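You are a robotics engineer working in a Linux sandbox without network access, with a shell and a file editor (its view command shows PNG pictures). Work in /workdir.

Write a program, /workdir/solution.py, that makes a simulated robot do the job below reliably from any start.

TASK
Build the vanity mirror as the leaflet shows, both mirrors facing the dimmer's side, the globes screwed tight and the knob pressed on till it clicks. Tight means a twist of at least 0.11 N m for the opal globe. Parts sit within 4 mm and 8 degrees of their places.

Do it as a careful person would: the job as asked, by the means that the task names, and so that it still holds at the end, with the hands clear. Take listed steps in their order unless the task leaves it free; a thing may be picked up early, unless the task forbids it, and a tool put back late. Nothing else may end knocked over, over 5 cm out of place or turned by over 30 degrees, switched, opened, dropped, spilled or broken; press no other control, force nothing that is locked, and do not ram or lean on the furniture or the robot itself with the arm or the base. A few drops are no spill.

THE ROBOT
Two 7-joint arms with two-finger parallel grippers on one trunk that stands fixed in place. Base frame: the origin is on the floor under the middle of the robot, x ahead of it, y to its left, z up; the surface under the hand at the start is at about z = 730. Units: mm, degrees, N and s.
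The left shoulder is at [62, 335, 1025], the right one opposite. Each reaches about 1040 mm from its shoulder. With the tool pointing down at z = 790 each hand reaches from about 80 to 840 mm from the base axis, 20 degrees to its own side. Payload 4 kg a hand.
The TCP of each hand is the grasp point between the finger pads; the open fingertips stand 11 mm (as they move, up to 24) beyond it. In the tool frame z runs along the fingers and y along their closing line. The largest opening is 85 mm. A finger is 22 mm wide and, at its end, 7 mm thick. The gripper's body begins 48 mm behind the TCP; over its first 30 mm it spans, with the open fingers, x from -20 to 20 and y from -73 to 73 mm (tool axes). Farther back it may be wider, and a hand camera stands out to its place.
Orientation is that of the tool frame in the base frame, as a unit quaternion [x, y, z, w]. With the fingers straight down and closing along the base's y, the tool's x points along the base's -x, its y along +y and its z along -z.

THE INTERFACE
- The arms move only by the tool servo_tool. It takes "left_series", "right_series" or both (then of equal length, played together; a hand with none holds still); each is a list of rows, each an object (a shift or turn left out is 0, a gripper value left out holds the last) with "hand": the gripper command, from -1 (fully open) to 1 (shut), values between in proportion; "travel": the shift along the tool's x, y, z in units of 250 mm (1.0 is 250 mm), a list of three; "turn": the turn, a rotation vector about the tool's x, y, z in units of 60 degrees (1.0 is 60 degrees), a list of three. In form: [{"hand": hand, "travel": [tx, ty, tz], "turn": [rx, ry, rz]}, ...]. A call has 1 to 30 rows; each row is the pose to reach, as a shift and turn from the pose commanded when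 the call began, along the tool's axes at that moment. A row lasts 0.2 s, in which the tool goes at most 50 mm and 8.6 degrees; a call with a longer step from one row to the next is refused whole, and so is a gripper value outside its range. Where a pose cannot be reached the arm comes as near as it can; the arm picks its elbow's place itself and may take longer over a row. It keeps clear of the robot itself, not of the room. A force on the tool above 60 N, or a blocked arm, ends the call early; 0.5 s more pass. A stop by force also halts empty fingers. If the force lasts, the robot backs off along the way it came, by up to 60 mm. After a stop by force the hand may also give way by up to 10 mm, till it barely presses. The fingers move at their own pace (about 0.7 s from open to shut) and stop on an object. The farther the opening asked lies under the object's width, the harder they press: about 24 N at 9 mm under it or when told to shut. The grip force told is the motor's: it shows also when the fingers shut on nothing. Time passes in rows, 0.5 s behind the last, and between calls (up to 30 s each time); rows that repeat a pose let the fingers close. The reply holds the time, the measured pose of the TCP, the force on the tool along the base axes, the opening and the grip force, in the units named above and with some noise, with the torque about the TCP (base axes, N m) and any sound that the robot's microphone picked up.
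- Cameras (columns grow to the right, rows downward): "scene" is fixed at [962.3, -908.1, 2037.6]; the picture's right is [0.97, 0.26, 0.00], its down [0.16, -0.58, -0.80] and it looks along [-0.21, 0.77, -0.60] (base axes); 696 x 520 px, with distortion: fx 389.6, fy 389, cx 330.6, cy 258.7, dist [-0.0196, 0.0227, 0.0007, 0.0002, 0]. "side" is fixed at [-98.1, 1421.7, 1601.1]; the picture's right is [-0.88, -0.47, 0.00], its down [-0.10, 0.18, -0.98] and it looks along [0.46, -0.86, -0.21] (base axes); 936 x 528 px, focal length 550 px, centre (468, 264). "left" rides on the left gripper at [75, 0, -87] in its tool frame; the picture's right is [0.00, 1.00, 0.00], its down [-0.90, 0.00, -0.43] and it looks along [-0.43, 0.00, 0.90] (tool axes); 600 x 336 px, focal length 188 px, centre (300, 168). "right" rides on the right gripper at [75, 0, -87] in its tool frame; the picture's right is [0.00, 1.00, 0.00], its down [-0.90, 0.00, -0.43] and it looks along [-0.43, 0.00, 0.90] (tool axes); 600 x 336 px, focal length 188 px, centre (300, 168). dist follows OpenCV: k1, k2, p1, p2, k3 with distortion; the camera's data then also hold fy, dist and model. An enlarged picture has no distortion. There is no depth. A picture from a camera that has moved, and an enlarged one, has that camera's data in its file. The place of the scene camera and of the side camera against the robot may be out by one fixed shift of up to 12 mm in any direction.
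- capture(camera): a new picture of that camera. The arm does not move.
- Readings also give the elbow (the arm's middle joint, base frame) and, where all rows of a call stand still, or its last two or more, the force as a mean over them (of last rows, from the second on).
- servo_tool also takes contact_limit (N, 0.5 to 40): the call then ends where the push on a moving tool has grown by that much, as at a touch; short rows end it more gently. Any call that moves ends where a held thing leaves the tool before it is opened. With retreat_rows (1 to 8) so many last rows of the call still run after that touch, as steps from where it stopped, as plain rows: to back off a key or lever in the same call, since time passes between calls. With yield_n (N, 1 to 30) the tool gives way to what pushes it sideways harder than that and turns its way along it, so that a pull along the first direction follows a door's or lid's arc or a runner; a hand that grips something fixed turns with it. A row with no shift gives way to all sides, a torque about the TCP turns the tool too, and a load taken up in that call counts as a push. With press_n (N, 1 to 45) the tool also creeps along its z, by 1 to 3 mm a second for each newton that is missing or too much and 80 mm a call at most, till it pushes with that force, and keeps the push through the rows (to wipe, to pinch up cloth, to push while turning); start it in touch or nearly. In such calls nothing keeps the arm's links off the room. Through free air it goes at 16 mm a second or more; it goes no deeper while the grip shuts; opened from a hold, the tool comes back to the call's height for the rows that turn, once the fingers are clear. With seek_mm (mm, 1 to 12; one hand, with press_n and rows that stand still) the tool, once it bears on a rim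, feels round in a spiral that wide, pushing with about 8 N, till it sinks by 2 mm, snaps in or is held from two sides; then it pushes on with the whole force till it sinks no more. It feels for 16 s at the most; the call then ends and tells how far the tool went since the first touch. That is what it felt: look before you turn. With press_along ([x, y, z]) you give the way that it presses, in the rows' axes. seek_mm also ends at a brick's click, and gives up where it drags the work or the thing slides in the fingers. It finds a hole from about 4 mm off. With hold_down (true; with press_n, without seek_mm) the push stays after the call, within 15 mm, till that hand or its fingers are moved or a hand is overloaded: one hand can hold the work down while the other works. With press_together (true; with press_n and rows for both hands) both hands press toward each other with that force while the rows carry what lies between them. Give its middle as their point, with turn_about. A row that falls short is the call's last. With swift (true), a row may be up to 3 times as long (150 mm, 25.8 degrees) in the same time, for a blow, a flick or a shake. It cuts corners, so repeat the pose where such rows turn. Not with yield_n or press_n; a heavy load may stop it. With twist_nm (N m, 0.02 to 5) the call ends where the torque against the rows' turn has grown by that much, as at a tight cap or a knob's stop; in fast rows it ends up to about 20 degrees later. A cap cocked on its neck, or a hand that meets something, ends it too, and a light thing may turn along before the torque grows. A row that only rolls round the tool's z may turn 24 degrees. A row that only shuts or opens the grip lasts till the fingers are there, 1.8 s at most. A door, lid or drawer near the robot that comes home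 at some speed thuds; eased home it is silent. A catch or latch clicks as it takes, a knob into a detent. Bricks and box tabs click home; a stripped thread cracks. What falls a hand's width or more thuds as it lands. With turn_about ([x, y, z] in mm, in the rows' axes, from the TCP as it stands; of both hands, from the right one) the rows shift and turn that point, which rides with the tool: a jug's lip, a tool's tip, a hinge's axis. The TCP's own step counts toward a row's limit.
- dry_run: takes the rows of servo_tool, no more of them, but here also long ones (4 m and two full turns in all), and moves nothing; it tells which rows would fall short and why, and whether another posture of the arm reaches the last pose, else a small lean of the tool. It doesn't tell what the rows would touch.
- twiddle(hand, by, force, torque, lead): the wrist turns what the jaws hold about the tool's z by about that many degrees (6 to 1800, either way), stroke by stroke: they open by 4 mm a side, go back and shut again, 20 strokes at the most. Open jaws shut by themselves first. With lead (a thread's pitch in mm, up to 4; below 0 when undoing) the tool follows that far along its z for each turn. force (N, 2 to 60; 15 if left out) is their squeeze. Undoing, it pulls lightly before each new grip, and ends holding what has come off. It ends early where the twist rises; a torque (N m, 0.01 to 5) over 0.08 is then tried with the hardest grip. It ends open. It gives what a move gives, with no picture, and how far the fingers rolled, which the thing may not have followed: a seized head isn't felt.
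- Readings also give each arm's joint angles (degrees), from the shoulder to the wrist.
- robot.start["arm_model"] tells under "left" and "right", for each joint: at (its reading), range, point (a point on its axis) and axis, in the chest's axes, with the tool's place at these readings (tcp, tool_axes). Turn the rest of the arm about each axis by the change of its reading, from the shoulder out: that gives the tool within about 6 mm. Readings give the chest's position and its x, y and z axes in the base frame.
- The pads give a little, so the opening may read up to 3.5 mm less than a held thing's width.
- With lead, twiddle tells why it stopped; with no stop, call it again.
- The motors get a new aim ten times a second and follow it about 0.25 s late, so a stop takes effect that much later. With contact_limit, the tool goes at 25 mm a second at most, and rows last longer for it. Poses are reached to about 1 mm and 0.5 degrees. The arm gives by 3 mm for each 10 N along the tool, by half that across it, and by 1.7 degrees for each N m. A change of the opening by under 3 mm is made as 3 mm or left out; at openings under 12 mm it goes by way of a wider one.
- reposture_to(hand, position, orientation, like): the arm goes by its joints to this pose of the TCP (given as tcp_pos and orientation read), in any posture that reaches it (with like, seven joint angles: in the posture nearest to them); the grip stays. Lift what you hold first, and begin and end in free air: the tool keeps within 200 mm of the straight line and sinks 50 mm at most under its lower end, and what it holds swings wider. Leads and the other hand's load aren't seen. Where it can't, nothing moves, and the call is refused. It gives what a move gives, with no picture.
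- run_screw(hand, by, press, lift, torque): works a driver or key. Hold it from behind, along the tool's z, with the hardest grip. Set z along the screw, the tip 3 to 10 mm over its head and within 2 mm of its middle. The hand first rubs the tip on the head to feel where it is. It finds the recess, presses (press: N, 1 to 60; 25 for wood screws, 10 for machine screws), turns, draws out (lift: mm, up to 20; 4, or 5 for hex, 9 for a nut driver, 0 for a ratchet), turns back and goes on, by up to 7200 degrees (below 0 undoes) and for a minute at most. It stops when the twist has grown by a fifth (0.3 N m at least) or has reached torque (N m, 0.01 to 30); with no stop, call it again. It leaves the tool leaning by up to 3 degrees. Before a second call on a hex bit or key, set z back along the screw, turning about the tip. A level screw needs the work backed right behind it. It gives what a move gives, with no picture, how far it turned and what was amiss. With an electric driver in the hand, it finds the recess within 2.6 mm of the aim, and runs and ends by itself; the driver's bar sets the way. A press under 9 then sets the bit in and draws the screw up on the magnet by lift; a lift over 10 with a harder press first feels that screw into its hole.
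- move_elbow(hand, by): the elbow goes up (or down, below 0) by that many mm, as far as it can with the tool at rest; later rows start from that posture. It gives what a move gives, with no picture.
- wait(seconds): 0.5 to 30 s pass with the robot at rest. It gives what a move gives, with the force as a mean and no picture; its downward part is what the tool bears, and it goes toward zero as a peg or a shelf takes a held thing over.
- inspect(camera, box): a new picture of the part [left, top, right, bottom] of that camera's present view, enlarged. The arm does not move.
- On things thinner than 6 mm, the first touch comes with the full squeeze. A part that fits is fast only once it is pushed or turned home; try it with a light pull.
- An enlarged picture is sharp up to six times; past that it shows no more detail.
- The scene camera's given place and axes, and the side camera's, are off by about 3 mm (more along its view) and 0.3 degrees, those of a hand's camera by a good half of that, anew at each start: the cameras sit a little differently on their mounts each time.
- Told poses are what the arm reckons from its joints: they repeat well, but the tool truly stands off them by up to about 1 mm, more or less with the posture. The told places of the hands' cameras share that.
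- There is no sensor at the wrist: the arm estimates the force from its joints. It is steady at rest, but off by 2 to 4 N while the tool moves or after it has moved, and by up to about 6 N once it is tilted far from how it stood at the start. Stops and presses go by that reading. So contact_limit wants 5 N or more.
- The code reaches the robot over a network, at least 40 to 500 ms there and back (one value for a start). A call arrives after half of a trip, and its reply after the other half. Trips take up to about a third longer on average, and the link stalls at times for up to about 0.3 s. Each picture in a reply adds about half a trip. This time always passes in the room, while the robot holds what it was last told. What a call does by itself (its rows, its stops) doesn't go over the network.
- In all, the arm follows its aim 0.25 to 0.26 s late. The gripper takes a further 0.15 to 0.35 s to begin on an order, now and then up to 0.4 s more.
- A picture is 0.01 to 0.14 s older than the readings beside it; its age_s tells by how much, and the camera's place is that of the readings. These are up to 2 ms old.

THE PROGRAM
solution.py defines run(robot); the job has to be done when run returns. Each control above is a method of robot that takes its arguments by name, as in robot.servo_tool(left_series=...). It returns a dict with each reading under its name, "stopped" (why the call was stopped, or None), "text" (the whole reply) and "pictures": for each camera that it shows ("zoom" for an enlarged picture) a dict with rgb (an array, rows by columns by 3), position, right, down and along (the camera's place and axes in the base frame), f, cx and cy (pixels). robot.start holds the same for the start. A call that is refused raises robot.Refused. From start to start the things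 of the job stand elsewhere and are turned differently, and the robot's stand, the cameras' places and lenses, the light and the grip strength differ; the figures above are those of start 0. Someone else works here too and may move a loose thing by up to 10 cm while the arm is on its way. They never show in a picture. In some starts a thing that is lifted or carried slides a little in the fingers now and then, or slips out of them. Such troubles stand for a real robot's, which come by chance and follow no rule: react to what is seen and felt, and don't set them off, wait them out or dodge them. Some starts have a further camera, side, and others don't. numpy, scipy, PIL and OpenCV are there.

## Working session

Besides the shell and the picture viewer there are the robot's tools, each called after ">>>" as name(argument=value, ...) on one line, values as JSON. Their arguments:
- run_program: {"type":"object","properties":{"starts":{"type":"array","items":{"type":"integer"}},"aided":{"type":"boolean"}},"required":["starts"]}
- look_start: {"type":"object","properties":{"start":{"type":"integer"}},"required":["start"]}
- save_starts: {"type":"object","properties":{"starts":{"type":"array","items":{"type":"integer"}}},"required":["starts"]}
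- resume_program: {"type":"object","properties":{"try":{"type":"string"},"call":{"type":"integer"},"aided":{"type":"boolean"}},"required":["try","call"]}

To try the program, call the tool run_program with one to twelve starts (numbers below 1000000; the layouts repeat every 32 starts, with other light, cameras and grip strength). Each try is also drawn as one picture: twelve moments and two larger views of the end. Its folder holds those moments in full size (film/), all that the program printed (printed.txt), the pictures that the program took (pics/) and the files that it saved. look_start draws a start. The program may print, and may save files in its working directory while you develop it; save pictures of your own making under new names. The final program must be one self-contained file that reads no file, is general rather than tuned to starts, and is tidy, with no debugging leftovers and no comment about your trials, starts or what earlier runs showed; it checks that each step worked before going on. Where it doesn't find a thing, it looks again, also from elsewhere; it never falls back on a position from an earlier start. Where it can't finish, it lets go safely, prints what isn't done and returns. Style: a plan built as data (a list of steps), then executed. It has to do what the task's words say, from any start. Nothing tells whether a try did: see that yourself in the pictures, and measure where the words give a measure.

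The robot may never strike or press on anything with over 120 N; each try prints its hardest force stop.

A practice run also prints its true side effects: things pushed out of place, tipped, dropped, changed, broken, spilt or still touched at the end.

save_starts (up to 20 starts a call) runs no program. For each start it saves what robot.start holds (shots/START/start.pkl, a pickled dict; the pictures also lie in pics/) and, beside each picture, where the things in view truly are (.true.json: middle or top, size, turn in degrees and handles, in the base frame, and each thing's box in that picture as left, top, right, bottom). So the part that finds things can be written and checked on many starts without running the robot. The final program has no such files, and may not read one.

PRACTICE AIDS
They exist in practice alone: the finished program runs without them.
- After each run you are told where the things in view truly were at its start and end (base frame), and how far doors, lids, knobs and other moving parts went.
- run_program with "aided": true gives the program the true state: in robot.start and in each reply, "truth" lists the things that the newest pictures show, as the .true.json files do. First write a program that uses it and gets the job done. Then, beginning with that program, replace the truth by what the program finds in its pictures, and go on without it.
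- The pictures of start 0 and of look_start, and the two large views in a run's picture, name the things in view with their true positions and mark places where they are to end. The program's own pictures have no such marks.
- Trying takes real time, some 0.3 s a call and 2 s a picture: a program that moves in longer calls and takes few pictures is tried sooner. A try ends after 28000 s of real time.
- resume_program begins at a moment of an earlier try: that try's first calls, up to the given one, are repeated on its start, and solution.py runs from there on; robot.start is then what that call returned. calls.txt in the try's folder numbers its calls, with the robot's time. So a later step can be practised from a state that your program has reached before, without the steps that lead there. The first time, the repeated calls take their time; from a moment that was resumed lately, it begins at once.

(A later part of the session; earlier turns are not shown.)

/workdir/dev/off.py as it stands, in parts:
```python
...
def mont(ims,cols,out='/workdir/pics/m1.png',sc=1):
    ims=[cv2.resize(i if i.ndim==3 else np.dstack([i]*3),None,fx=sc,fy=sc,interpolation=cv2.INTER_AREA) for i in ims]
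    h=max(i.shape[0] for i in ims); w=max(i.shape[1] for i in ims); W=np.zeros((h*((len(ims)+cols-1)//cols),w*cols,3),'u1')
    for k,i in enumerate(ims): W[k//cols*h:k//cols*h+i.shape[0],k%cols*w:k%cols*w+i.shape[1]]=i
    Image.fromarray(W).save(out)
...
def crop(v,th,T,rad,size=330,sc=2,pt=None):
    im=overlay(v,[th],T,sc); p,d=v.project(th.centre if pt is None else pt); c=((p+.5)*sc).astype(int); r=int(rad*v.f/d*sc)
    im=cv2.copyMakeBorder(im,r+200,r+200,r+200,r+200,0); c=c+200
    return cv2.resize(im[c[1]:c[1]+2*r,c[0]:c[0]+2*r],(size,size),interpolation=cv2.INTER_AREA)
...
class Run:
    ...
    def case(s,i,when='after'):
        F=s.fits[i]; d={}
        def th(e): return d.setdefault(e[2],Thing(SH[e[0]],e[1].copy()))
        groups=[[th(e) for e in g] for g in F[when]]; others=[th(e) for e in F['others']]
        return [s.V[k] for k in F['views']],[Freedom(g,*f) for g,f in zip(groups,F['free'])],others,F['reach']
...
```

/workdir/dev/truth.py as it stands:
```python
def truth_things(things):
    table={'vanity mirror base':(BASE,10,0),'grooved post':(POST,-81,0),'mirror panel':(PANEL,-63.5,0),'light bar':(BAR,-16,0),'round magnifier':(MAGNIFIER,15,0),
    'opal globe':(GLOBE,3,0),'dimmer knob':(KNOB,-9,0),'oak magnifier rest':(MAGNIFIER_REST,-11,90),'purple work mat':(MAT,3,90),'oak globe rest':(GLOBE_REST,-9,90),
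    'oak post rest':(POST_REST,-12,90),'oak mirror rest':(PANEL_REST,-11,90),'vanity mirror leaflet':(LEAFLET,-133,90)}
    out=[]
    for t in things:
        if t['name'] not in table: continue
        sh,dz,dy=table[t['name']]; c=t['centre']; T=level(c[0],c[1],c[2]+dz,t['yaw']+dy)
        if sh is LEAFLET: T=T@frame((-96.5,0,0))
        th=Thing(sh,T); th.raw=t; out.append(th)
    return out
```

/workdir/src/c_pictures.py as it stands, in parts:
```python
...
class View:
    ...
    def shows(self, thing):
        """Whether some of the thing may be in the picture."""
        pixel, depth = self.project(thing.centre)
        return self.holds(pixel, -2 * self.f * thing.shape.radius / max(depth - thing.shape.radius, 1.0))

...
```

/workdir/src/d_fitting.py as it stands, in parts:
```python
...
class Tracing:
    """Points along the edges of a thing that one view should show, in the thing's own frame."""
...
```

>>> run_program(starts=[12,13,33,34,35,38,39,47], aided=true)

```text
start 12: the program ran to its end; ended at 1301 s after 633 calls; force stops 0; side effects: none; picture: runs/028_start12/film.png
truly, at the start (base frame, mm): vanity mirror base middle [296.0, 47.0, 756.0], turned -92.0 degrees; grooved post middle [352.0, 355.0, 822.0], turned -90.0 degrees; grooved post middle [351.0, 285.0, 822.0], turned 180.0 degrees; mirror panel middle [507.0, 369.0, 804.0], turned -90.0 degrees; light bar middle [562.0, -282.0, 752.0], turned 94.0 degrees; round magnifier middle [529.0, -46.0, 777.0], turned 7.0 degrees; opal globe middle [336.0, -139.0, 750.0], turned 167.0 degrees; opal globe middle [541.0, -427.0, 744.0], turned 98.0 degrees; opal globe middle [466.0, -26.0, 750.0], turned 64.0 degrees; opal globe middle [670.0, -204.0, 744.0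], turned 4.0 degrees; dimmer knob middle [303.0, -319.0, 745.0], turned -153.0 degrees; oak globe rest middle [459.0, -201.0, 745.0], turned -90.0 degrees; purple work mat middle [435.0, 89.0, 733.0], turned -90.0 degrees; oak magnifier rest middle [349.0, -230.0, 747.0], turned -90.0 degrees; vanity mirror leaflet middle [733.0, 99.0, 863.0], turned -91.0 degrees; oak post rest middle [351.0, 320.0, 748.0], turned -90.0 degrees
truly, at the end (base frame, mm): vanity mirror base middle [296.0, 47.0, 756.0], turned -92.0 degrees; grooved post middle [321.0, 146.0, 825.0], turned -92.0 degrees; grooved post middle [315.0, -53.0, 825.0], turned 88.0 degrees; mirror panel middle [318.0, 47.0, 829.0], turned -92.0 degrees; light bar middle [318.0, 47.0, 910.0], turned -91.0 degrees; round magnifier middle [268.0, 103.0, 791.0], turned -92.0 degrees; opal globe middle [317.0, 12.0, 941.0], turned 48.0 degrees; opal globe middle [319.0, 82.0, 941.0], turned 12.0 degrees; opal globe middle [315.0, -58.0, 941.0], turned 67.0 degrees; opal globe middle [321.0, 152.0, 941.0], turned -52.0 degrees; dimmer knob middle [264.0, -7.0, 775.0], turned 41.0 degrees
stand the magnifier in the base: the right hand did not get through: stopped in row 6 (right hand): the held thing left the tool; the commanded pose is now the measured one
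The vanity mirror is built.
real 960 cpu 121 views 254 rss 397

start 13: the program ran to its end; ended at 1541 s after 744 calls; force stops 0; side effects: none; picture: runs/028_start13/film.png
truly, at the start (base frame, mm): vanity mirror base middle [474.0, 150.0, 756.0], turned 15.0 degrees; grooved post middle [366.0, 448.0, 822.0], turned -91.0 degrees; grooved post middle [365.0, 378.0, 822.0], turned 179.0 degrees; mirror panel middle [521.0, 461.0, 804.0], turned -91.0 degrees; light bar middle [621.0, -201.0, 752.0], turned 30.0 degrees; round magnifier middle [312.0, -82.0, 777.0], turned -121.0 degrees; opal globe middle [412.0, -233.0, 750.0], turned -17.0 degrees; opal globe middle [287.0, 95.0, 750.0], turned 145.0 degrees; opal globe middle [372.0, -86.0, 750.0], turned 27.0 degrees; opal globe middle [300.0, -172.0, 750.0], turned 51.0 degrees; dimmer knob middle [325.0, 27.0, 745.0], turned -18.0 degrees; purple work mat middle [447.0, 182.0, 733.0], turned -91.0 degrees; vanity mirror leaflet middle [736.0, 180.0, 863.0], turned -90.0 degrees; oak globe rest middle [469.0, -108.0, 745.0], turned -91.0 degrees; oak magnifier rest middle [358.0, -137.0, 747.0], turned -91.0 degrees; oak post rest middle [365.0, 413.0, 748.0], turned -91.0 degrees
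truly, at the end (base frame, mm): vanity mirror base middle [474.0, 151.0, 756.0], turned 15.0 degrees; grooved post middle [372.0, 146.0, 825.0], turned 15.0 degrees; grooved post middle [565.0, 197.0, 825.0], turned -165.0 degrees; mirror panel middle [470.0, 172.0, 829.0], turned 15.0 degrees; light bar middle [469.0, 172.0, 910.0], turned -165.0 degrees; round magnifier middle [429.0, 108.0, 791.0], turned 15.0 degrees; opal globe middle [368.0, 145.0, 941.0], turned 53.0 degrees; opal globe middle [435.0, 163.0, 941.0], turned 136.0 degrees; opal globe middle [571.0, 199.0, 941.0], turned -82.0 degrees; opal globe middle [503.0, 181.0, 941.0], turned 63.0 degrees; dimmer knob middle [535.0, 136.0, 775.0], turned -124.0 degrees; oak post rest middle [365.0, 413.0, 748.0], turned -91.0 degrees; oak mirror rest middle [521.0, 461.0, 747.0], turned -91.0 degrees
set the knob on its shaft: the left hand did not get through: stopped in row 5 (left hand): the held thing left the tool; the commanded pose is now the measured one
set the knob on its shaft: the left hand did not get through: stopped in row 4 (left hand): the held thing left the tool; the commanded pose is now the measured one
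set the knob on its shaft: the right hand did not get through: stopped in row 9 (right hand): the held thing left the tool; the commanded pose is now the measured one
The vanity mirror is built.
real 1181 cpu 240 views 316 rss 791

start 33: the program ran to its end; ended at 1380 s after 634 calls; force stops 0; side effects: none; picture: runs/028_start33/film.png
truly, at the start (base frame, mm): vanity mirror base middle [582.0, 162.0, 756.0], turned -69.0 degrees; grooved post middle [457.0, 408.0, 822.0], turned -89.0 degrees; grooved post middle [458.0, 338.0, 822.0], turned -179.0 degrees; mirror panel middle [612.0, 425.0, 804.0], turned -89.0 degrees; light bar middle [670.0, -144.0, 752.0], turned -89.0 degrees; round magnifier middle [520.0, -303.0, 777.0], turned 7.0 degrees; opal globe middle [410.0, -57.0, 750.0], turned -115.0 degrees; opal globe middle [475.0, -61.0, 750.0], turned 36.0 degrees; opal globe middle [576.0, -251.0, 769.0], turned -60.0 degrees; opal globe middle [764.0, -127.0, 744.0], turned 147.0 degrees; dimmer knob middle [421.0, 8.0, 745.0], turned 14.0 degrees; oak magnifier rest middle [466.0, -177.0, 747.0], turned -89.0 degrees; oak globe rest middle [575.0, -146.0, 745.0], turned -89.0 degrees; oak post rest middle [458.0, 373.0, 748.0], turned -89.0 degrees; purple work mat middle [546.0, 144.0, 733.0], turned -89.0 degrees; oak mirror rest middle [612.0, 425.0, 747.0], turned -89.0 degrees
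truly, at the end (base frame, mm): vanity mirror base middle [582.0, 162.0, 756.0], turned -69.0 degrees; grooved post middle [567.0, 263.0, 825.0], turned -69.0 degrees; grooved post middle [638.0, 76.0, 825.0], turned 111.0 degrees; mirror panel middle [602.0, 170.0, 829.0], turned -69.0 degrees; light bar middle [602.0, 170.0, 910.0], turned -69.0 degrees; round magnifier middle [534.0, 203.0, 791.0], turned -70.0 degrees; opal globe middle [590.0, 203.0, 941.0], turned -110.0 degrees; opal globe middle [615.0, 138.0, 941.0], turned -107.0 degrees; opal globe middle [564.0, 268.0, 941.0], turned -84.0 degrees; opal globe middle [640.0, 72.0, 941.0], turned 157.0 degrees; dimmer knob middle [573.0, 100.0, 775.0], turned -129.0 degrees; oak post rest middle [457.0, 373.0, 748.0], turned -89.0 degrees
set the knob on its shaft: the knob has slid too far in the fingers
The vanity mirror is built.
real 1005 cpu 149 views 261 rss 397

start 34: the program ran to its end; ended at 1380 s after 639 calls; force stops 0; side effects: none; picture: runs/028_start34/film.png
truly, at the start (base frame, mm): vanity mirror base middle [442.0, 84.0, 756.0], turned -14.0 degrees; grooved post middle [342.0, 344.0, 822.0], turned -89.0 degrees; grooved post middle [343.0, 274.0, 822.0], turned -179.0 degrees; mirror panel middle [497.0, 361.0, 804.0], turned -89.0 degrees; light bar middle [438.0, -385.0, 750.0], turned 6.0 degrees; round magnifier middle [395.0, -211.0, 777.0], turned -55.0 degrees; opal globe middle [367.0, -48.0, 750.0], turned -61.0 degrees; opal globe middle [486.0, -56.0, 750.0], turned -140.0 degrees; opal globe middle [526.0, -167.0, 750.0], turned 34.0 degrees; opal globe middle [627.0, -301.0, 744.0], turned 43.0 degrees; dimmer knob middle [589.0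, -215.0, 745.0], turned -33.0 degrees; vanity mirror leaflet middle [743.0, 69.0, 863.0], turned -90.0 degrees; purple work mat middle [430.0, 80.0, 733.0], turned -89.0 degrees; oak globe rest middle [458.0, -209.0, 745.0], turned -89.0 degrees; oak magnifier rest middle [348.0, -241.0, 747.0], turned -89.0 degrees; oak mirror rest middle [497.0, 361.0, 747.0], turned -89.0 degrees
truly, at the end (base frame, mm): vanity mirror base middle [442.0, 85.0, 756.0], turned -14.0 degrees; grooved post middle [350.0, 130.0, 825.0], turned -14.0 degrees; grooved post middle [544.0, 83.0, 825.0], turned 166.0 degrees; mirror panel middle [447.0, 106.0, 829.0], turned -14.0 degrees; light bar middle [447.0, 106.0, 910.0], turned 167.0 degrees; round magnifier middle [381.0, 69.0, 791.0], turned -15.0 degrees; opal globe middle [345.0, 130.0, 941.0], turned -1.0 degrees; opal globe middle [549.0, 82.0, 941.0], turned 132.0 degrees; opal globe middle [413.0, 114.0, 941.0], turned -114.0 degrees; opal globe middle [481.0, 98.0, 941.0], turned -49.0 degrees; dimmer knob middle [488.0, 42.0, 775.0], turned 165.0 degrees
set the knob on its shaft: the knob has slid too far in the fingers
set the knob on its shaft: the knob has slid too far in the fingers
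The vanity mirror is built.
real 1016 cpu 150 views 275 rss 397

start 35: the program ran to its end; ended at 1556 s after 811 calls; force stops 0; side effects: none; picture: runs/028_start35/film.png
truly, at the start (base frame, mm): vanity mirror base middle [575.0, 36.0, 756.0], turned 164.0 degrees; grooved post middle [514.0, 328.0, 822.0], turned -90.0 degrees; grooved post middle [514.0, 258.0, 822.0], turned 180.0 degrees; mirror panel middle [669.0, 343.0, 804.0], turned -90.0 degrees; light bar middle [697.0, -353.0, 752.0], turned -80.0 degrees; round magnifier middle [497.0, -139.0, 777.0], turned 33.0 degrees; opal globe middle [441.0, -284.0, 750.0], turned 136.0 degrees; opal globe middle [571.0, -185.0, 750.0], turned -132.0 degrees; opal globe middle [749.0, -145.0, 750.0], turned -53.0 degrees; opal globe middle [683.0, -105.0, 750.0], turned 138.0 degrees; dimmer knob middle [421.0, -126.0, 743.0], turned -114.0 degrees; oak magnifier rest middle [514.0, -257.0, 747.0], turned -90.0 degrees; oak globe rest middle [624.0, -227.0, 745.0], turned -90.0 degrees; oak post rest middle [514.0, 293.0, 748.0], turned -90.0 degrees; purple work mat middle [599.0, 63.0, 733.0], turned -90.0 degrees
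truly, at the end (base frame, mm): vanity mirror base middle [575.0, 37.0, 756.0], turned 164.0 degrees; grooved post middle [665.0, -12.0, 825.0], turned 164.0 degrees; grooved post middle [473.0, 43.0, 825.0], turned -16.0 degrees; mirror panel middle [568.0, 16.0, 829.0], turned 164.0 degrees; light bar middle [569.0, 16.0, 910.0], turned -16.0 degrees; round magnifier middle [636.0, 51.0, 791.0], turned 164.0 degrees; opal globe middle [671.0, -13.0, 941.0], turned -115.0 degrees; opal globe middle [468.0, 44.0, 941.0], turned 47.0 degrees; opal globe middle [603.0, 6.0, 941.0], turned -83.0 degrees; opal globe middle [536.0, 25.0, 941.0], turned -77.0 degrees; dimmer knob middle [530.0, 80.0, 775.0], turned -139.0 degrees
set the knob on its shaft: the knob has slid too far in the fingers
set the knob on its shaft: the knob has slid too far in the fingers
set the knob on its shaft: the knob has slid too far in the fingers
The vanity mirror is built.
real 1147 cpu 188 views 310 rss 399

start 38: the program ran to its end; ended at 1270 s after 554 calls; force stops 0; side effects: none; picture: runs/028_start38/film.png
truly, at the start (base frame, mm): vanity mirror base middle [625.0, 193.0, 756.0], turned 24.0 degrees; grooved post middle [498.0, 402.0, 822.0], turned -89.0 degrees; grooved post middle [499.0, 332.0, 822.0], turned -179.0 degrees; mirror panel middle [653.0, 419.0, 804.0], turned -89.0 degrees; light bar middle [718.0, -106.0, 752.0], turned 94.0 degrees; round magnifier middle [544.0, -156.0, 777.0], turned -53.0 degrees; opal globe middle [662.0, -50.0, 750.0], turned 31.0 degrees; opal globe middle [616.0, -116.0, 769.0], turned -89.0 degrees; opal globe middle [618.0, -311.0, 750.0], turned -140.0 degrees; opal globe middle [488.0, -273.0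, 750.0], turned 13.0 degrees; dimmer knob middle [461.0, 14.0, 745.0], turned -172.0 degrees; oak magnifier rest middle [507.0, -183.0, 747.0], turned -89.0 degrees; oak globe rest middle [616.0, -151.0, 745.0], turned -89.0 degrees; purple work mat middle [587.0, 138.0, 733.0], turned -89.0 degrees; oak post rest middle [498.0, 367.0, 748.0], turned -89.0 degrees; oak mirror rest middle [653.0, 419.0, 747.0], turned -89.0 degrees
truly, at the end (base frame, mm): vanity mirror base middle [625.0, 193.0, 756.0], turned 24.0 degrees; grooved post middle [525.0, 172.0, 825.0], turned 24.0 degrees; grooved post middle [707.0, 254.0, 825.0], turned -156.0 degrees; mirror panel middle [616.0, 213.0, 829.0], turned 24.0 degrees; light bar middle [615.0, 213.0, 910.0], turned 25.0 degrees; round magnifier middle [587.0, 143.0, 791.0], turned 24.0 degrees; opal globe middle [711.0, 256.0, 941.0], turned -122.0 degrees; opal globe middle [520.0, 169.0, 941.0], turned 101.0 degrees; opal globe middle [647.0, 227.0, 941.0], turned -141.0 degrees; opal globe middle [584.0, 198.0, 941.0], turned 174.0 degrees; dimmer knob middle [688.0, 188.0, 775.0], turned 59.0 degrees
The vanity mirror is built.
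real 882 cpu 105 views 230 rss 399

start 39: the program ran to its end; ended at 1185 s after 581 calls; force stops 0; side effects: none; picture: runs/028_start39/film.png
truly, at the start (base frame, mm): vanity mirror base middle [424.0, -24.0, 756.0], turned -17.0 degrees; grooved post middle [370.0, 283.0, 822.0], turned -90.0 degrees; grooved post middle [370.0, 213.0, 822.0], turned -180.0 degrees; mirror panel middle [525.0, 298.0, 804.0], turned -90.0 degrees; light bar middle [651.0, -330.0, 751.0], turned -180.0 degrees; round magnifier middle [411.0, -281.0, 777.0], turned -147.0 degrees; opal globe middle [401.0, -421.0, 750.0], turned -36.0 degrees; opal globe middle [662.0, -267.0, 744.0], turned -47.0 degrees; opal globe middle [306.0, -154.0, 750.0], turned 86.0 degrees; opal globe middle [245.0, -305.0, 744.0], turned 166.0 degrees; dimmer knob middle [276.0, -228.0, 742.0], turned 102.0 degrees; purple work mat middle [456.0, 18.0, 733.0], turned -90.0 degrees; oak post rest middle [370.0, 248.0, 748.0], turned -90.0 degrees; vanity mirror leaflet middle [740.0, 43.0, 863.0], turned -90.0 degrees; oak magnifier rest middle [371.0, -302.0, 747.0], turned -90.0 degrees; oak globe rest middle [481.0, -272.0, 745.0], turned -90.0 degrees
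truly, at the end (base frame, mm): vanity mirror base middle [424.0, -24.0, 756.0], turned -17.0 degrees; grooved post middle [335.0, 26.0, 825.0], turned -17.0 degrees; grooved post middle [526.0, -33.0, 825.0], turned 163.0 degrees; mirror panel middle [431.0, -4.0, 829.0], turned -17.0 degrees; light bar middle [431.0, -4.0, 910.0], turned -17.0 degrees; round magnifier middle [362.0, -37.0, 791.0], turned -17.0 degrees; opal globe middle [465.0, -14.0, 941.0], turned -101.0 degrees; opal globe middle [331.0, 26.0, 941.0], turned -100.0 degrees; opal globe middle [398.0, 6.0, 941.0], turned 83.0 degrees; opal globe middle [532.0, -34.0, 941.0], turned 72.0 degrees; dimmer knob middle [468.0, -69.0, 775.0], turned -2.0 degrees
The vanity mirror is built.
real 884 cpu 109 views 259 rss 398

start 47: the program ran to its end; ended at 1311 s after 632 calls; force stops 0; side effects: none; picture: runs/028_start47/film.png
truly, at the start (base frame, mm): vanity mirror base middle [501.0, 48.0, 756.0], turned -16.0 degrees; grooved post middle [445.0, 367.0, 822.0], turned -89.0 degrees; grooved post middle [447.0, 297.0, 822.0], turned -179.0 degrees; mirror panel middle [600.0, 386.0, 804.0], turned -89.0 degrees; light bar middle [663.0, -183.0, 752.0], turned -89.0 degrees; round magnifier middle [404.0, -73.0, 777.0], turned 14.0 degrees; opal globe middle [769.0, -143.0, 744.0], turned -95.0 degrees; opal globe middle [609.0, -264.0, 756.0], turned 41.0 degrees; opal globe middle [516.0, -338.0, 750.0], turned -122.0 degrees; opal globe middle [346.0, -141.0, 744.0], turned -76.0 degrees; dimmer knob middle [452.0, -138.0, 745.0], turned 151.0 degrees; purple work mat middle [536.0, 104.0, 733.0], turned -89.0 degrees; oak magnifier rest middle [458.0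, -218.0, 747.0], turned -89.0 degrees; oak post rest middle [446.0, 332.0, 748.0], turned -89.0 degrees; oak globe rest middle [568.0, -185.0, 745.0], turned -89.0 degrees; oak mirror rest middle [600.0, 386.0, 747.0], turned -89.0 degrees
truly, at the end (base frame, mm): vanity mirror base middle [502.0, 48.0, 756.0], turned -16.0 degrees; grooved post middle [412.0, 97.0, 825.0], turned -16.0 degrees; grooved post middle [604.0, 42.0, 825.0], turned 164.0 degrees; mirror panel middle [509.0, 69.0, 829.0], turned -16.0 degrees; light bar middle [508.0, 69.0, 910.0], turned 164.0 degrees; round magnifier middle [441.0, 35.0, 791.0], turned -17.0 degrees; opal globe middle [542.0, 60.0, 941.0], turned -97.0 degrees; opal globe middle [610.0, 41.0, 941.0], turned -119.0 degrees; opal globe middle [407.0, 98.0, 941.0], turned -101.0 degrees; opal globe middle [475.0, 79.0, 941.0], turned 167.0 degrees; dimmer knob middle [546.0, 4.0, 775.0], turned -36.0 degrees
set the knob on its shaft: the knob has slid too far in the fingers
The vanity mirror is built.
real 996 cpu 141 views 268 rss 399
```

```bash
cd /workdir; cat dev/ctx.sh; for s in 35 34; do echo == $s; grep -n "plan knob" runs/028_start$s/debug.txt | cut -c1-150; W=170 dev/ctx.sh 028 $s 9 1; done; echo == 13; grep -n "plan knob\|!!\|call .*left the" runs/028_start13/debug.txt | cut -c1-220
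```

```text
#!/bin/bash
# ctx.sh run start [before] [after] [nth trouble]
f=/workdir/runs/$1_start$2/debug.txt
n=$(grep -n '!!' $f | grep -v take_stock | sed -n "${5:-1}p" | cut -d: -f1)
sed -n "$((n-${3:-25})),$((n+${4:-3}))p" $f | cut -c1-${W:-190}
== 35
493:1232   plan knob [ 422. -126.  744.] cost 10.0 cpu 14.1 left direct lean 2 tilt 17
568:1326   plan knob [479. -56. 747.] cost 10.2 cpu 20.0 left direct lean 11 tilt 17
601:1408   plan knob [479. -56. 747.] cost 11.8 cpu 14.6 left direct lean 11 tilt 17
634:1483   plan knob [479. -56. 746.] cost 12.8 cpu 8.4 left direct lean 19 tilt 25
1284   call 641 servo_tool {'contact_limit': 6.0} stop: stopped in row 4 (left hand): the force on the tool changed by as much as w heard: None pos [529.9, 82.9, 807.3] F
1284 sight (call 641) left 
1284     best#908+5 v239+3 knob s186 e0.89 m0.50 q0.85 529.7,81.8,776.9 y74.4 t0.6 mv 0.2/0.4 T 0.6,0.9,-0.1 y-44 t6
1284     fit#913 v239+3 knob s186 e0.89 m0.50 q0.85 529.8,81.9,776.9 y74.5 t0.8 mv 0.1/0.3 T 0.7,1.0,-0.1 y-44 t6
1284     fit#913 v239+3 base s2875 e0.79 m0.87 q0.74 575.6,37.7,766.1 y164.3 t0.1 mv 0.2/0.1 T 0.7,0.7,0.6 y164 t0
1286 sight (call 645) left 
1286     best#914+5 v242+3 knob s186 e0.89 m0.50 q0.85 529.6,81.7,789.4 y74.5 t0.7 mv 0.2/0.4 T 0.5,0.8,-0.6 y-44 t6
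1286     fit#919 v242+3 knob s186 e0.89 m0.50 q0.85 529.7,81.7,789.3 y74.6 t0.8 mv 0.1/0.2 T 0.6,0.7,-0.7 y-44 t6
1286     fit#919 v242+3 base s3157 e0.81 m0.78 q0.77 575.3,37.6,766.0 y164.3 t0.1 mv 0.4/0.1 T 0.3,0.5,0.5 y164 t0
1286 !! put_down: Trouble the knob has slid too far in the fingers
1286 !! build_in: Trouble the knob has slid too far in the fingers
== 34
494:1138   plan knob [ 587. -214.  744.] cost 10.7 cpu 14.0 left direct lean 19 tilt 17
527:1213   plan knob [ 372. -132.  745.] cost 10.3 cpu 13.7 left direct lean 12 tilt 17
574:1292   plan knob [400. -12. 745.] cost 12.2 cpu 13.4 left direct lean 17 tilt 17
1138   plan knob [ 587. -214.  744.] cost 10.7 cpu 14.0 left direct lean 19 tilt 17
1138 pick_up (call 500) knob 
1167     fit#933 v213+1 knob s92 e0.88 m0.50 q0.83 589.7,-216.5,735.4 y5.0 t2.6 mv 3.1/0.0 T 1.0,-1.1,-0.6 y-33 t0
1170     fit#934 v214+1 knob s92 e0.80 m0.50 q0.76 590.1,-217.3,735.5 y5.1 t2.6 mv 0.9/0.1 T 1.3,-1.9,-0.5 y-33 t0
1174 put_down (call 510) left 
1184 sight (call 513) left 
1184     best#935+5 v215+3 knob s258 e0.91 m0.50 q0.89 487.1,43.6,812.1 y-103.6 t2.9 mv 1.1/3.0 T -0.1,2.2,-1.0 y121 t3
1184     fit#940 v215+3 knob s256 e0.91 m0.50 q0.89 487.1,43.4,812.3 y-103.6 t4.3 mv 0.3/1.4 T -0.2,1.8,-0.7 y121 t3
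1184     fit#940 v215+3 base s3446 e0.78 m0.82 q0.69 441.5,85.6,766.1 y-13.8 t0.1 mv 0.4/0.2 T -0.5,0.6,0.6 y-14 t0
1184 !! put_down: Trouble the knob has slid too far in the fingers
1184 !! build_in: Trouble the knob has slid too far in the fingers
== 13
566:1213   plan knob [325.  28. 745.] cost 10.6 cpu 13.6 left direct lean 17 tilt 17
571:1247   call 573 servo_tool {} stop: stopped in row 5 (left hand): the held thing left the tool; the commanded p heard: None pos [443.8, -2.9, 825.1] F [-0.4, 1.2, -0.7] w 14.4 {}
572:1247 !! put_down: Trouble the left hand did not get through: stopped in row 5 (left hand): the held thing left the tool; the commanded pose is now the measured one
573:1247 !! build_in: Trouble the left hand did not get through: stopped in row 5 (left hand): the held thing left the tool; the commanded pose is now the measured one
605:1286   plan knob [419.  -9. 745.] cost 11.5 cpu 16.4 left direct lean 25 tilt 25
610:1318   call 609 servo_tool {} stop: stopped in row 4 (left hand): the held thing left the tool; the commanded p heard: None pos [496.1, 27.0, 850.3] F [2.1, 1.2, -2.2] w 14.4 {}
611:1318 !! put_down: Trouble the left hand did not get through: stopped in row 4 (left hand): the held thing left the tool; the commanded pose is now the measured one
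612:1318 !! build_in: Trouble the left hand did not get through: stopped in row 4 (left hand): the held thing left the tool; the commanded pose is now the measured one
644:1342   plan knob [438.  28. 749.] cost 109.5 cpu 49.1 right STOP 376.0,6.7,747.5 y-26.0 t90.0 lean 0 tilt 90
649:1402   call 642 servo_tool {} stop: stopped in row 9 (right hand): the held thing left the tool; the commanded  heard: None pos [397.7, -9.5, 811.0] F [-0.4, -0.8, -0.1] w 13.6 {}
650:1402 !! put_down: Trouble the right hand did not get through: stopped in row 9 (right hand): the held thing left the tool; the commanded pose is now the measured one
651:1402 !! build_in: Trouble the right hand did not get through: stopped in row 9 (right hand): the held thing left the tool; the commanded pose is now the measured one
683:1427   plan knob [402.   4. 745.] cost 12.9 cpu 5.5 left direct lean 21 tilt 25
```

```bash
cd /workdir; sed -n 494,568p runs/028_start35/debug.txt | grep -v "fit#.* base\|best#" | cut -c1-175 | head -42; echo; sed -n 566,571p runs/028_start13/debug.txt | cut -c1-175;  sed -n 605,610p runs/028_start13/debug.txt | cut -c1-175; sed -n 644,649p runs/028_start13/debug.txt | cut -c1-175; grep -c "left the tool" runs/02[1268]*/printed.txt | grep -v ":0"; grep -h "left the tool" runs/02[1268]*/printed.txt | cut -d: -f1
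```

```text
1232 pick_up (call 593) knob 
1252     fit#858 v213+1 knob s93 e0.92 m0.50 q0.76 424.7,-125.9,735.0 y-0.4 t18.6 mv 0.3/0.0 T 0.8,0.0,0.5 y-114 t20
1254     fit#859 v214+1 knob s92 e0.93 m0.50 q0.78 424.5,-125.7,735.0 y-0.5 t18.6 mv 0.2/0.1 T 0.7,0.2,0.5 y-114 t20
1257 put_down (call 601) left 
1263 sight (call 603) left 
1263     fit#865 v215+3 knob s185 e0.88 m0.50 q0.82 531.2,81.3,812.6 y74.7 t2.5 mv 0.4/0.9 T 0.3,0.7,0.6 y-43 t1
1266 sight (call 608) left 
1266     fit#871 v218+3 knob s185 e0.89 m0.50 q0.85 531.3,81.1,785.0 y74.6 t1.7 mv 0.2/0.5 T 0.2,0.4,-0.0 y-43 t3
1266 lower (call 611) left  
1269   call 613 servo_tool {'contact_limit': 6.0} stop: stopped in row 4 (left hand): the force on the tool changed by as much as w heard: None pos [531.9, 83.4, 807.2] F [1.3
1269 sight (call 613) left 
1269     fit#877 v221+3 knob s186 e0.89 m0.50 q0.85 531.5,81.6,777.2 y74.7 t1.0 mv 0.2/0.4 T 0.5,0.8,0.2 y-43 t4
1271 sight (call 617) left 
1271     fit#883 v224+3 knob s186 e0.89 m0.50 q0.85 531.3,81.7,789.3 y74.7 t0.8 mv 0.1/0.2 T 0.3,0.8,0.3 y-43 t4
1274 sight (call 622) left 
1274     fit#889 v227+3 knob s186 e0.87 m0.50 q0.84 531.3,81.0,784.7 y74.2 t0.5 mv 0.1/0.3 T 0.3,0.1,-0.3 y-43 t5
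1274 lower (call 625) left  
1277   call 627 servo_tool {'contact_limit': 6.0} stop: stopped in row 6 (left hand): the force on the tool changed by as much as w heard: None pos [530.5, 82.0, 801.4] F [0.6
1277 sight (call 627) left 
1277     fit#895 v230+3 knob s186 e0.90 m0.50 q0.87 530.2,80.6,771.2 y74.4 t0.5 mv 0.1/0.1 T 0.2,0.7,0.2 y-43 t6
1279 sight (call 631) left 
1279     fit#901 v233+3 knob s186 e0.88 m0.50 q0.85 530.6,81.2,790.1 y74.5 t0.3 mv 0.1/0.2 T 0.6,0.2,0.1 y-43 t6
1281 sight (call 636) left 
1281     fit#907 v236+3 knob s186 e0.88 m0.50 q0.84 531.0,80.9,785.0 y74.1 t1.0 mv 0.1/0.3 T 0.9,0.1,0.0 y-44 t5
1281 lower (call 639) left  
1284   call 641 servo_tool {'contact_limit': 6.0} stop: stopped in row 4 (left hand): the force on the tool changed by as much as w heard: None pos [529.9, 82.9, 807.3] F [1.2
1284 sight (call 641) left 
1284     fit#913 v239+3 knob s186 e0.89 m0.50 q0.85 529.8,81.9,776.9 y74.5 t0.8 mv 0.1/0.3 T 0.7,1.0,-0.1 y-44 t6
1286 sight (call 645) left 
1286     fit#919 v242+3 knob s186 e0.89 m0.50 q0.85 529.7,81.7,789.3 y74.6 t0.8 mv 0.1/0.2 T 0.6,0.7,-0.7 y-44 t6
1286 !! put_down: Trouble the knob has slid too far in the fingers
1286 !! build_in: Trouble the knob has slid too far in the fingers
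1286 recover (call 648)
1290 locate_base (call 649)
1290 set_aside (call 651) left
1290 put_down (call 651) left 
1303 sight (call 655) left 
1305 sight (call 659) left 
1305 lower (call 661) left  
1308   call 663 servo_tool {'contact_limit': 6.0} stop: stopped in row 3 (left hand): the force on the tool changed by as much as w heard: None pos [478.1, -54.9, 767.1] F [0.
1308 sight (call 663) left 
1308 let_go (call 665) left

1213   plan knob [325.  28. 745.] cost 10.6 cpu 13.6 left direct lean 17 tilt 17
1213 pick_up (call 561) knob 
1235     fit#1396 v243+1 knob s93 e0.89 m0.50 q0.80 325.4,27.4,736.0 y2.7 t0.0 mv 0.5/0.2 T 0.4,0.4,0.0 y-18 t0
1239     fit#1397 v244+1 knob s93 e0.90 m0.50 q0.72 325.6,27.5,736.0 y2.9 t0.0 mv 0.2/0.2 T 0.6,0.5,0.0 y-18 t0
1243 put_down (call 571) left 
1247   call 573 servo_tool {} stop: stopped in row 5 (left hand): the held thing left the tool; the commanded p heard: None pos [443.8, -2.9, 825.1] F [-0.4, 1.2, -0.7] w 14.4
1286   plan knob [419.  -9. 745.] cost 11.5 cpu 16.4 left direct lean 25 tilt 25
1286 pick_up (call 599) knob 
1310     fit#1445 v255+1 knob s92 e0.83 m0.50 q0.68 418.6,-9.1,735.7 y25.5 t4.2 mv 0.6/0.2 T -0.2,0.3,-0.3 y-89 t0
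1313     fit#1446 v256+1 knob s85 e0.83 m0.50 q0.70 418.6,-9.4,735.7 y25.7 t4.2 mv 0.3/0.2 T -0.2,-0.0,-0.3 y-89 t0
1316 put_down (call 608) left 
1318   call 609 servo_tool {} stop: stopped in row 4 (left hand): the held thing left the tool; the commanded p heard: None pos [496.1, 27.0, 850.3] F [2.1, 1.2, -2.2] w 14.4 
1342   plan knob [438.  28. 749.] cost 109.5 cpu 49.1 right STOP 376.0,6.7,747.5 y-26.0 t90.0 lean 0 tilt 90
1342 pick_up (call 628) knob 
1386     fit#1494 v267+1 knob s101 e0.95 m0.80 q0.89 440.0,18.5,749.1 y-65.5 t90.0 mv 1.3/0.1 T -1.0,-1.0,0.1 y19 t90
1390     fit#1495 v268+1 knob s102 e0.92 m0.80 q0.88 440.0,18.6,749.1 y-64.7 t90.0 mv 0.2/0.1 T -1.0,-0.9,0.1 y19 t90
1394 put_down (call 639) right 
1402   call 642 servo_tool {} stop: stopped in row 9 (right hand): the held thing left the tool; the commanded  heard: None pos [397.7, -9.5, 811.0] F [-0.4, -0.8, -0.1] w 13.
runs/021_start6/printed.txt:2
runs/022_start11/printed.txt:1
runs/022_start12/printed.txt:1
runs/022_start32/printed.txt:1
runs/026_start46/printed.txt:1
runs/028_start12/printed.txt:1
runs/028_start13/printed.txt:3
set globe 4 in its socket
set the knob on its shaft
stand the first post in the base
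slide the mirror panel between the posts
set the knob on its shaft
set globe 4 in its socket
stand the magnifier in the base
set the knob on its shaft
set the knob on its shaft
set the knob on its shaft
```

```bash
cd /workdir; export PYTHONPATH=$PYTHONPATH:/workdir/dev; cat dev/off.py | head -70; cat src/d_fitting.py
```

```text
import pickle,glob,time,sys,types,json
exec(''.join(open(f).read() for f in sorted(glob.glob('/workdir/src/*.py')))+open('/workdir/dev/truth.py').read())
from PIL import Image
class FakeArm:
    def __init__(s,side): s.name=side; s.error=np.eye(4); s.arm=side!='scene'; s.play=(2,2,2.5,.2,.2,.2) if s.arm else (10,10,10,.35,.35,.35)
def mkview(d,arms):
    v=View.__new__(View); v.source=arms[d['side']]
    if 'tool' in d: d=dict(d,told=d['tool']@d['on_tool'],robot=[(d['tool'],[block(*b.T)*(1,k,1) for b in hand_boxes(d['opening'])[:5] for k in(1,-1)])])
    for k in ('told','robot','rgb','f','middle'): setattr(v,k,d[k])
    if v.rgb.ndim<3: v.rgb=cv2.imdecode(v.rgb,1)
    v.tag=d.get('tag'); v.thing=d.get('thing'); return v
def load(start):
    f=sorted(glob.glob(f'/workdir/runs/0[01]0_start{start}/data.pkl')+glob.glob(f'/workdir/runs/00*_start{start}/data.pkl'))[-1]
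    log,tr=pickle.load(open(f,'rb')); arms={s:FakeArm(s) for s in('left','right')}
    return [mkview(d,arms) for d in log],truth_things(tr),arms
STARTS=[1,2,3,5,6,7,8,9,10,15]
def mont(ims,cols,out='/workdir/pics/m1.png',sc=1):
    ims=[cv2.resize(i if i.ndim==3 else np.dstack([i]*3),None,fx=sc,fy=sc,interpolation=cv2.INTER_AREA) for i in ims]
    h=max(i.shape[0] for i in ims); w=max(i.shape[1] for i in ims); W=np.zeros((h*((len(ims)+cols-1)//cols),w*cols,3),'u1')
    for k,i in enumerate(ims): W[k//cols*h:k//cols*h+i.shape[0],k%cols*w:k%cols*w+i.shape[1]]=i
    Image.fromarray(W).save(out)
def overlay(v,things,others=(),sc=1):
    im=cv2.resize(v.rgb,None,fx=sc,fy=sc,interpolation=cv2.INTER_CUBIC)
    for th in things:
        t=Tracing(v,th,others)
        if len(t.points)==0: continue
        for p in t.project(v.camera)[0]: cv2.circle(im,tuple(np.round(((p+.5)*sc-.5)*4).astype(int)),3,(0,255,0),-1,cv2.LINE_AA,2)
    return im
def fs(f): return f'seen {f.seen:.0f} e {f.edges:.2f} c {f.colour:.2f} m {f.marks:.2f} q {f.quality:.2f}'
def ps(T): return f'{np.round(T[:3,3],1)} yaw {heading(T[:3,0]):.1f} tilt {angle(T[:3,2],Z):.1f}'
def calib(V,T):
    b=[t for t in T if t.shape is BASE][0]; p0=b.pose.copy()
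    f=fit([v for v in V if v.tag=='calib'],[standing([b],10,1.5,LEVEL,5)],T,5,True)[0]
    return b,p0,f
def crop(v,th,T,rad,size=330,sc=2,pt=None):
    im=overlay(v,[th],T,sc); p,d=v.project(th.centre if pt is None else pt); c=((p+.5)*sc).astype(int); r=int(rad*v.f/d*sc)
    im=cv2.copyMakeBorder(im,r+200,r+200,r+200,r+200,0); c=c+200
    return cv2.resize(im[c[1]:c[1]+2*r,c[0]:c[0]+2*r],(size,size),interpolation=cv2.INTER_AREA)
def toneim(v):
    t=v.tones; cols=dict(white=(255,255,255),brass=(255,255,0),oak=(110,60,20),pink=(255,0,0),purple=(0,0,160))
    im=np.zeros(v.rgb.shape,np.float32)
    for k in ('purple','oak','white','pink','brass'):
        im=im*(1-t[k][...,None])+t[k][...,None]*cols[k]
    return im.astype('u1')
SH={s.name:s for s in (BASE,POST,PANEL,BAR,GLOBE,MAGNIFIER,KNOB,MAT,LEAFLET,POST_REST,PANEL_REST,GLOBE_REST,MAGNIFIER_REST)}
class Run:
    def __init__(s,pat):
        s.dir=sorted(glob.glob(f'/workdir/runs/{pat}'))[-1]
        s.raw,s.fits=pickle.load(open(s.dir+'/data.pkl','rb')); s.arms={k:FakeArm(k) for k in('left','right','scene')}
        s.V=[mkview(d,s.arms) for d in s.raw]
        for v,d in zip(s.V,s.raw): v.truth=d['truth']
        for k,m in s.fits[-1]['mounts'].items(): s.arms[k].error=m
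    def case(s,i,when='after'):
        F=s.fits[i]; d={}
        def th(e): return d.setdefault(e[2],Thing(SH[e[0]],e[1].copy()))
        groups=[[th(e) for e in g] for g in F[when]]; others=[th(e) for e in F['others']]
        return [s.V[k] for k in F['views']],[Freedom(g,*f) for g,f in zip(groups,F['free'])],others,F['reach']
    def show(s,i,sc=1):
        V,Fr,O,_=s.case(i); th=[t for f in Fr for t in f.things]
        return [overlay(v,th,O+[t for t in th if t not in O],sc) for v in V]

# ---------------------------------------------------------------- fitting a shape's edges to pictures

class Tracing:
    """Points along the edges of a thing that one view should show, in the thing's own frame."""

    def __init__(self, view, thing, others):
        self.view, self.thing = view, thing
        eye, shape = view.camera[:3, 3], thing.shape
        own_eye = local(thing.pose, eye)
        ends, inside, tones, marks, outlines = [], [], [], [], []
        for solid in shape.solids:
            edges, outline = solid.edges(own_eye)
            ends.append(edges)
            inside.append(np.tile(solid.centre, (len(edges), 1)))
            tones += [solid.tone if flag else None for flag in outline]
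            marks += list(outline & solid.telling)
            outlines += list(outline)
        for line, facing in shape.marks:
            if np.dot(unit(own_eye - line[0]), facing) > 0.2:
                ends.append(np.stack([line[:-1], line[1:]], axis=1))
                inside.append(np.tile(line.mean(axis=0), (len(line) - 1, 1)))
                tones += [None] * (len(line) - 1)
                marks += [True] * (len(line) - 1)
                outlines += [False] * (len(line) - 1)
        ends = np.vstack(ends)
        pixels, _ = view.project(carried(thing.pose, ends))
        spans = norm(pixels[:, 1] - pixels[:, 0], axis=1)
        counts = np.clip(np.round(spans / 7), 1, 80).astype(int)
        edge = np.repeat(np.arange(len(ends)), counts)
        share = (np.arange(len(edge)) - np.repeat(np.cumsum(counts) - counts, counts) + 0.5) / counts[edge]
        along = (ends[:, 1] - ends[:, 0])[edge]
        points = ends[edge, 0] + share[:, None] * along
        placed = carried(thing.pose, points)
        pixels, depth = view.project(placed)
        keep = view.holds(pixels) & (depth > 30) & (spans[edge] > 0.5)
        for solid in shape.solids:
            keep[keep] = ~solid.hides(own_eye, points[keep])
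        nearby = [other for other in others if other is not thing and
                  norm(np.cross(other.centre - eye, unit(thing.centre - eye))) < other.shape.radius + shape.radius]
        for pose, solid in view.screens + [(other.pose, solid) for other in nearby for solid in other.shape.solids]:
            keep[keep] = ~solid.hides(local(pose, eye), local(pose, placed[keep]), 0.8)
        self.points, self.along, self.inside = points[keep], unit(along[keep]), np.vstack(inside)[edge][keep]
        self.length = ((spans / counts)[edge] * depth / view.f)[keep]
        self.tone, self.mark = np.array(tones, object)[edge][keep], np.array(marks)[edge][keep]
        self.outline = np.array(outlines)[edge][keep]

    def project(self, camera):
        """Each point's pixel, the edge's outward normal there and the mm that a pixel spans."""
        pixels, depth = self.view.project(carried(self.thing.pose, self.points), camera)
        ahead, _ = self.view.project(carried(self.thing.pose, self.points + self.along), camera)
        inside, _ = self.view.project(carried(self.thing.pose, self.inside), camera)
        normals = unit(ahead - pixels)[:, ::-1] * (1, -1)
        normals *= np.where(np.sum(normals * (pixels - inside), axis=1) < 0, -1, 1)[:, None]
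        return pixels, normals, depth / self.view.f

    def match(self, camera, reach):
        """Looks across each edge, up to reach mm either way, for the likeliest step in colour."""
        pixels, normals, scale = self.project(camera)
        half = np.maximum(reach / scale, 2.5)
        count = int(np.clip(half.max(), 4, 40))
        pitch = half / count
        offsets = np.arange(-count - 4, count + 5) * pitch[:, None]
        line = pixels[:, None] + offsets[..., None] * normals[:, None]
        beside = 1.5 * (normals[:, ::-1] * (1, -1))[:, None]
        colour = sum(sampled(self.view.lab, line + k * beside) for k in (-1, 0, 1)) / 3
        step = np.zeros(offsets.shape)
        step[:, 1:-1] = norm(colour[:, 2:] - colour[:, :-2], axis=2) / np.minimum(pitch, 1.5)[:, None]
        merit = step / (step + 12.0)
        self.within, self.beyond = np.ones(offsets.shape), np.zeros(offsets.shape)
        for tone in set(self.tone) - {None}:
            rows = self.tone == tone
            depth = (np.maximum(1.2 / scale[rows], 3.0)[:, None] * normals[rows])[:, None]
            self.within[rows] = sampled(self.view.tones[tone], line[rows] - depth)
            self.beyond[rows] = sampled(self.view.tones[tone], line[rows] + depth)
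        merit *= (0.4 + 0.6 * self.within) * (1 - 0.4 * self.beyond) * np.exp(-0.5 * (offsets / half[:, None]) ** 2)
        peak = (step >= np.roll(step, 1, axis=1)) & (step > np.roll(step, -1, axis=1)) & (step > 2.5)
        merit *= peak & (np.abs(offsets) <= half[:, None]) & self.view.holds(line, 1)
        row, best = np.arange(len(pixels)), np.clip(merit.argmax(axis=1), 1, offsets.shape[1] - 2)
        before, at, after = (step[row, best + k] for k in (-1, 0, 1))
        fine = np.clip(0.5 * (before - after) / np.minimum(before - 2 * at + after, -1e-6), -0.5, 0.5)
        self.found = pixels + ((offsets[row, best] + fine * pitch)[:, None] * normals)
        self.strength = np.where(merit[row, best] > 0, np.clip(at / 8.0, 0, 1), 0.0)
        self.within, self.beyond = self.within[:, count + 4], self.beyond[:, count + 4]

    def errors(self, camera):
        """How far each found edge lies from the model's in mm, its spread, and the way that closes the gap."""
        pixels, normals, scale = self.project(camera)
        slope = (pixels - self.view.middle) / self.view.f
        way = np.column_stack([normals, -np.sum(normals * slope, axis=1)]) @ camera[:3, :3].T
        return np.sum((self.found - pixels) * normals, axis=1) * scale, np.hypot(0.3, 0.5 * scale), way


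@dataclass
class Fit:
    """How well a model lies on the pictures; all but seen (mm of edge) are shares."""
    seen: float = 0.0
    edges: float = 0.0
    colour: float = 0.0
    marks: float = 0.0

    @property
    def quality(self):
        return self.edges * (0.6 + 0.4 * self.colour) * min(self.seen / 50, 1.0)

    @property
    def merit(self):
        return self.quality + 0.5 * self.marks


@dataclass
class Freedom:
    """How far things that move as one may be off: three shifts and three turns about the pivot, along the axes."""
    things: list
    spreads: tuple
    axes: np.ndarray
    pivot: np.ndarray


LEVEL = 0.01


def standing(things, shift=8.0, lift=3.0, tilt=1.0, turn=8.0):
    return Freedom(things, (shift, shift, lift, tilt, tilt, turn), np.eye(3), things[0].centre)


def motion(change, axes, pivot):
    """A shift and a turn about the pivot, both given along the axes."""
    turn = rotation(axes @ change[3:])
    return frame(pivot + axes @ change[:3] - turn @ pivot, turn)


def fit(views, freedoms, others=(), reach=6.0, calibrate=False):
    """Moves things until their edges lie on those in the views, and returns a Fit for each freedom.

    The others may hide edges. Fitted along with them are a small drift of each camera place, a swell
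    of the outlines by blur and, with calibrate, the errors of the cameras.
    """
    groups = {thing: k for k, freedom in enumerate(freedoms) for thing in freedom.things}
    sources = list({view.source: None for view in views}) if calibrate else []
    stations = {view: next(first for first in views if apart(first.told, view.told)[0] < 1) for view in views}
    unknowns = {("pose", k): freedom.spreads for k, freedom in enumerate(freedoms)}
    unknowns.update({("error", source): Camera.PLAY for source in sources})
    unknowns.update({("drift", view): (np.hypot(0.35, 0.002 * norm(view.told[:3, 3] - freedoms[0].pivot)),) * 3
                     for view in stations.values()})
    unknowns.update({("swell", view, k): (0.25,) for view in views for k in range(len(freedoms))})
    ends = np.cumsum([len(spreads) for spreads in unknowns.values()])
    slots = {key: slice(end - len(spreads), end) for (key, spreads), end in zip(unknowns.items(), ends)}
    spreads = np.concatenate(list(unknowns.values()))
    state = np.zeros(len(spreads))
    poses, errors = {thing: thing.pose for thing in groups}, {source: source.error for source in sources}
    screens = [*groups, *(other for other in others if other not in groups)]

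    def camera(view):
        return shifted(view.camera, state[slots["drift", stations[view]]])

    def equations(tracing, tolerance):
        view, group = tracing.view, groups[tracing.thing]
        error, spread, way = tracing.errors(camera(view))
        error -= tracing.outline * state[slots["swell", view, group]]
        weight = tracing.strength * np.minimum(tracing.length / 12, 0.5) * np.where(tracing.outline | tracing.mark, 1, 0.3)
        weight /= spread ** 2 * (1 + (error / np.maximum(spread * 1.2, tolerance)) ** 2)
        points, axes = carried(tracing.thing.pose, tracing.points), freedoms[group].axes
        lever = np.radians(np.cross(points - freedoms[group].pivot - axes @ state[slots["pose", group]][:3], way))
        slopes = np.zeros((len(points), len(state)))
        slopes[:, slots["pose", group]] = np.hstack([way @ axes, lever @ axes])
        slopes[:, slots["drift", stations[view]]] = -way
        slopes[:, slots["swell", view, group]] = tracing.outline[:, None]
        if calibrate:
            lever, axes = np.radians(np.cross(points - view.camera[:3, 3], way)), view.told[:3, :3]
            slopes[:, slots["error", view.source]] = -np.hstack([way @ axes, lever @ axes])
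        return slopes.T @ (slopes * weight[:, None]), slopes.T @ (weight * error)

    for span in [reach * 0.6 ** k for k in range(8) if reach * 0.6 ** k > 1.5] + [1.5, 1.2]:
        tracings = [Tracing(view, thing, screens) for view in views for thing in groups if view.shows(thing)]
        tracings = [tracing for tracing in tracings if len(tracing.points) > 3]
        for anew in (True, False, True, False):
            normal, pull = np.diag(1 / spreads ** 2), -state / spreads ** 2
            for tracing in tracings:
                if anew:
                    tracing.match(camera(tracing.view), span)
                more = equations(tracing, span * (0.35 if anew else 0.25))
                normal, pull = normal + more[0], pull + more[1]
            state += np.linalg.solve(normal, pull)
            for thing, k in groups.items():
                thing.pose = motion(state[slots["pose", k]], freedoms[k].axes, freedoms[k].pivot) @ poses[thing]
            for source in sources:
                source.error = motion(state[slots["error", source]], np.eye(3), np.zeros(3)) @ errors[source]
    return [judge([(tracing, camera(tracing.view)) for tracing in tracings if tracing.thing in freedom.things])
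            for freedom in freedoms]


def judge(tracings):
    """Rates a fit; short edges across a thing count for more than their length, as they alone fix it lengthwise."""
    if not tracings:
        return Fit()
    rows = []
    for tracing, camera in tracings:
        tracing.match(camera, 1.5)
        error, spread, _ = tracing.errors(camera)
        way = np.abs(tracing.along).argmax(axis=1)
        rarity = 1 / np.sqrt(np.bincount(way, tracing.length)[way] + 10)
        rows.append(np.column_stack([tracing.length, rarity, tracing.strength * np.exp(-0.5 * (error / (2 * spread)) ** 2),
                                     tracing.within * (1 - 0.7 * tracing.beyond), np.not_equal(tracing.tone, None),
                                     tracing.mark]))
    length, rarity, support, colour, toned, mark = np.vstack(rows).T
    weight = length * rarity * (1 + toned)
    return Fit(length.sum(), np.sum(support * weight) / weight.sum(),
               np.sum(colour * length * toned) / max(np.sum(length * toned), 1e-6),
               (np.sum(support * length * mark) + 2.5) / (np.sum(length * mark) + 5.0))


def best_fit(views, thing, poses, freedom, others, reach, doubt=0.0):
    """Fits a thing from each of the poses and keeps the best result; it has to beat the first by the doubt."""
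    results = []
    for pose in poses:
        thing.pose = pose
        result = fit(views, [freedom()], others, reach)[0]
        results.append((result.merit - doubt * bool(results), result, thing.pose))
    _, result, thing.pose = max(results, key=lambda entry: entry[0])
    return result
```

```bash
cd /workdir; export PYTHONPATH=$PYTHONPATH:/workdir/dev; cat > /tmp/t2.py <<'E'
from off import *
ims=[]
for pat,i in(('028_start35',865),('028_start35',919),('028_start34',940)):
    R=Run(pat); V,Fr,O,_=R.case(i); k=Fr[0].things[0]
    for v in V[:2]:
        if v.shows(k): ims.append(crop(v,k,O,26,400,3)); print(v.source.name,len(Tracing(v,k,O).points))
    del R
mont(ims,3)
E
python /tmp/t2.py
```

```text
left 54
right 0
left 70
right 0
left 54
right 32
```

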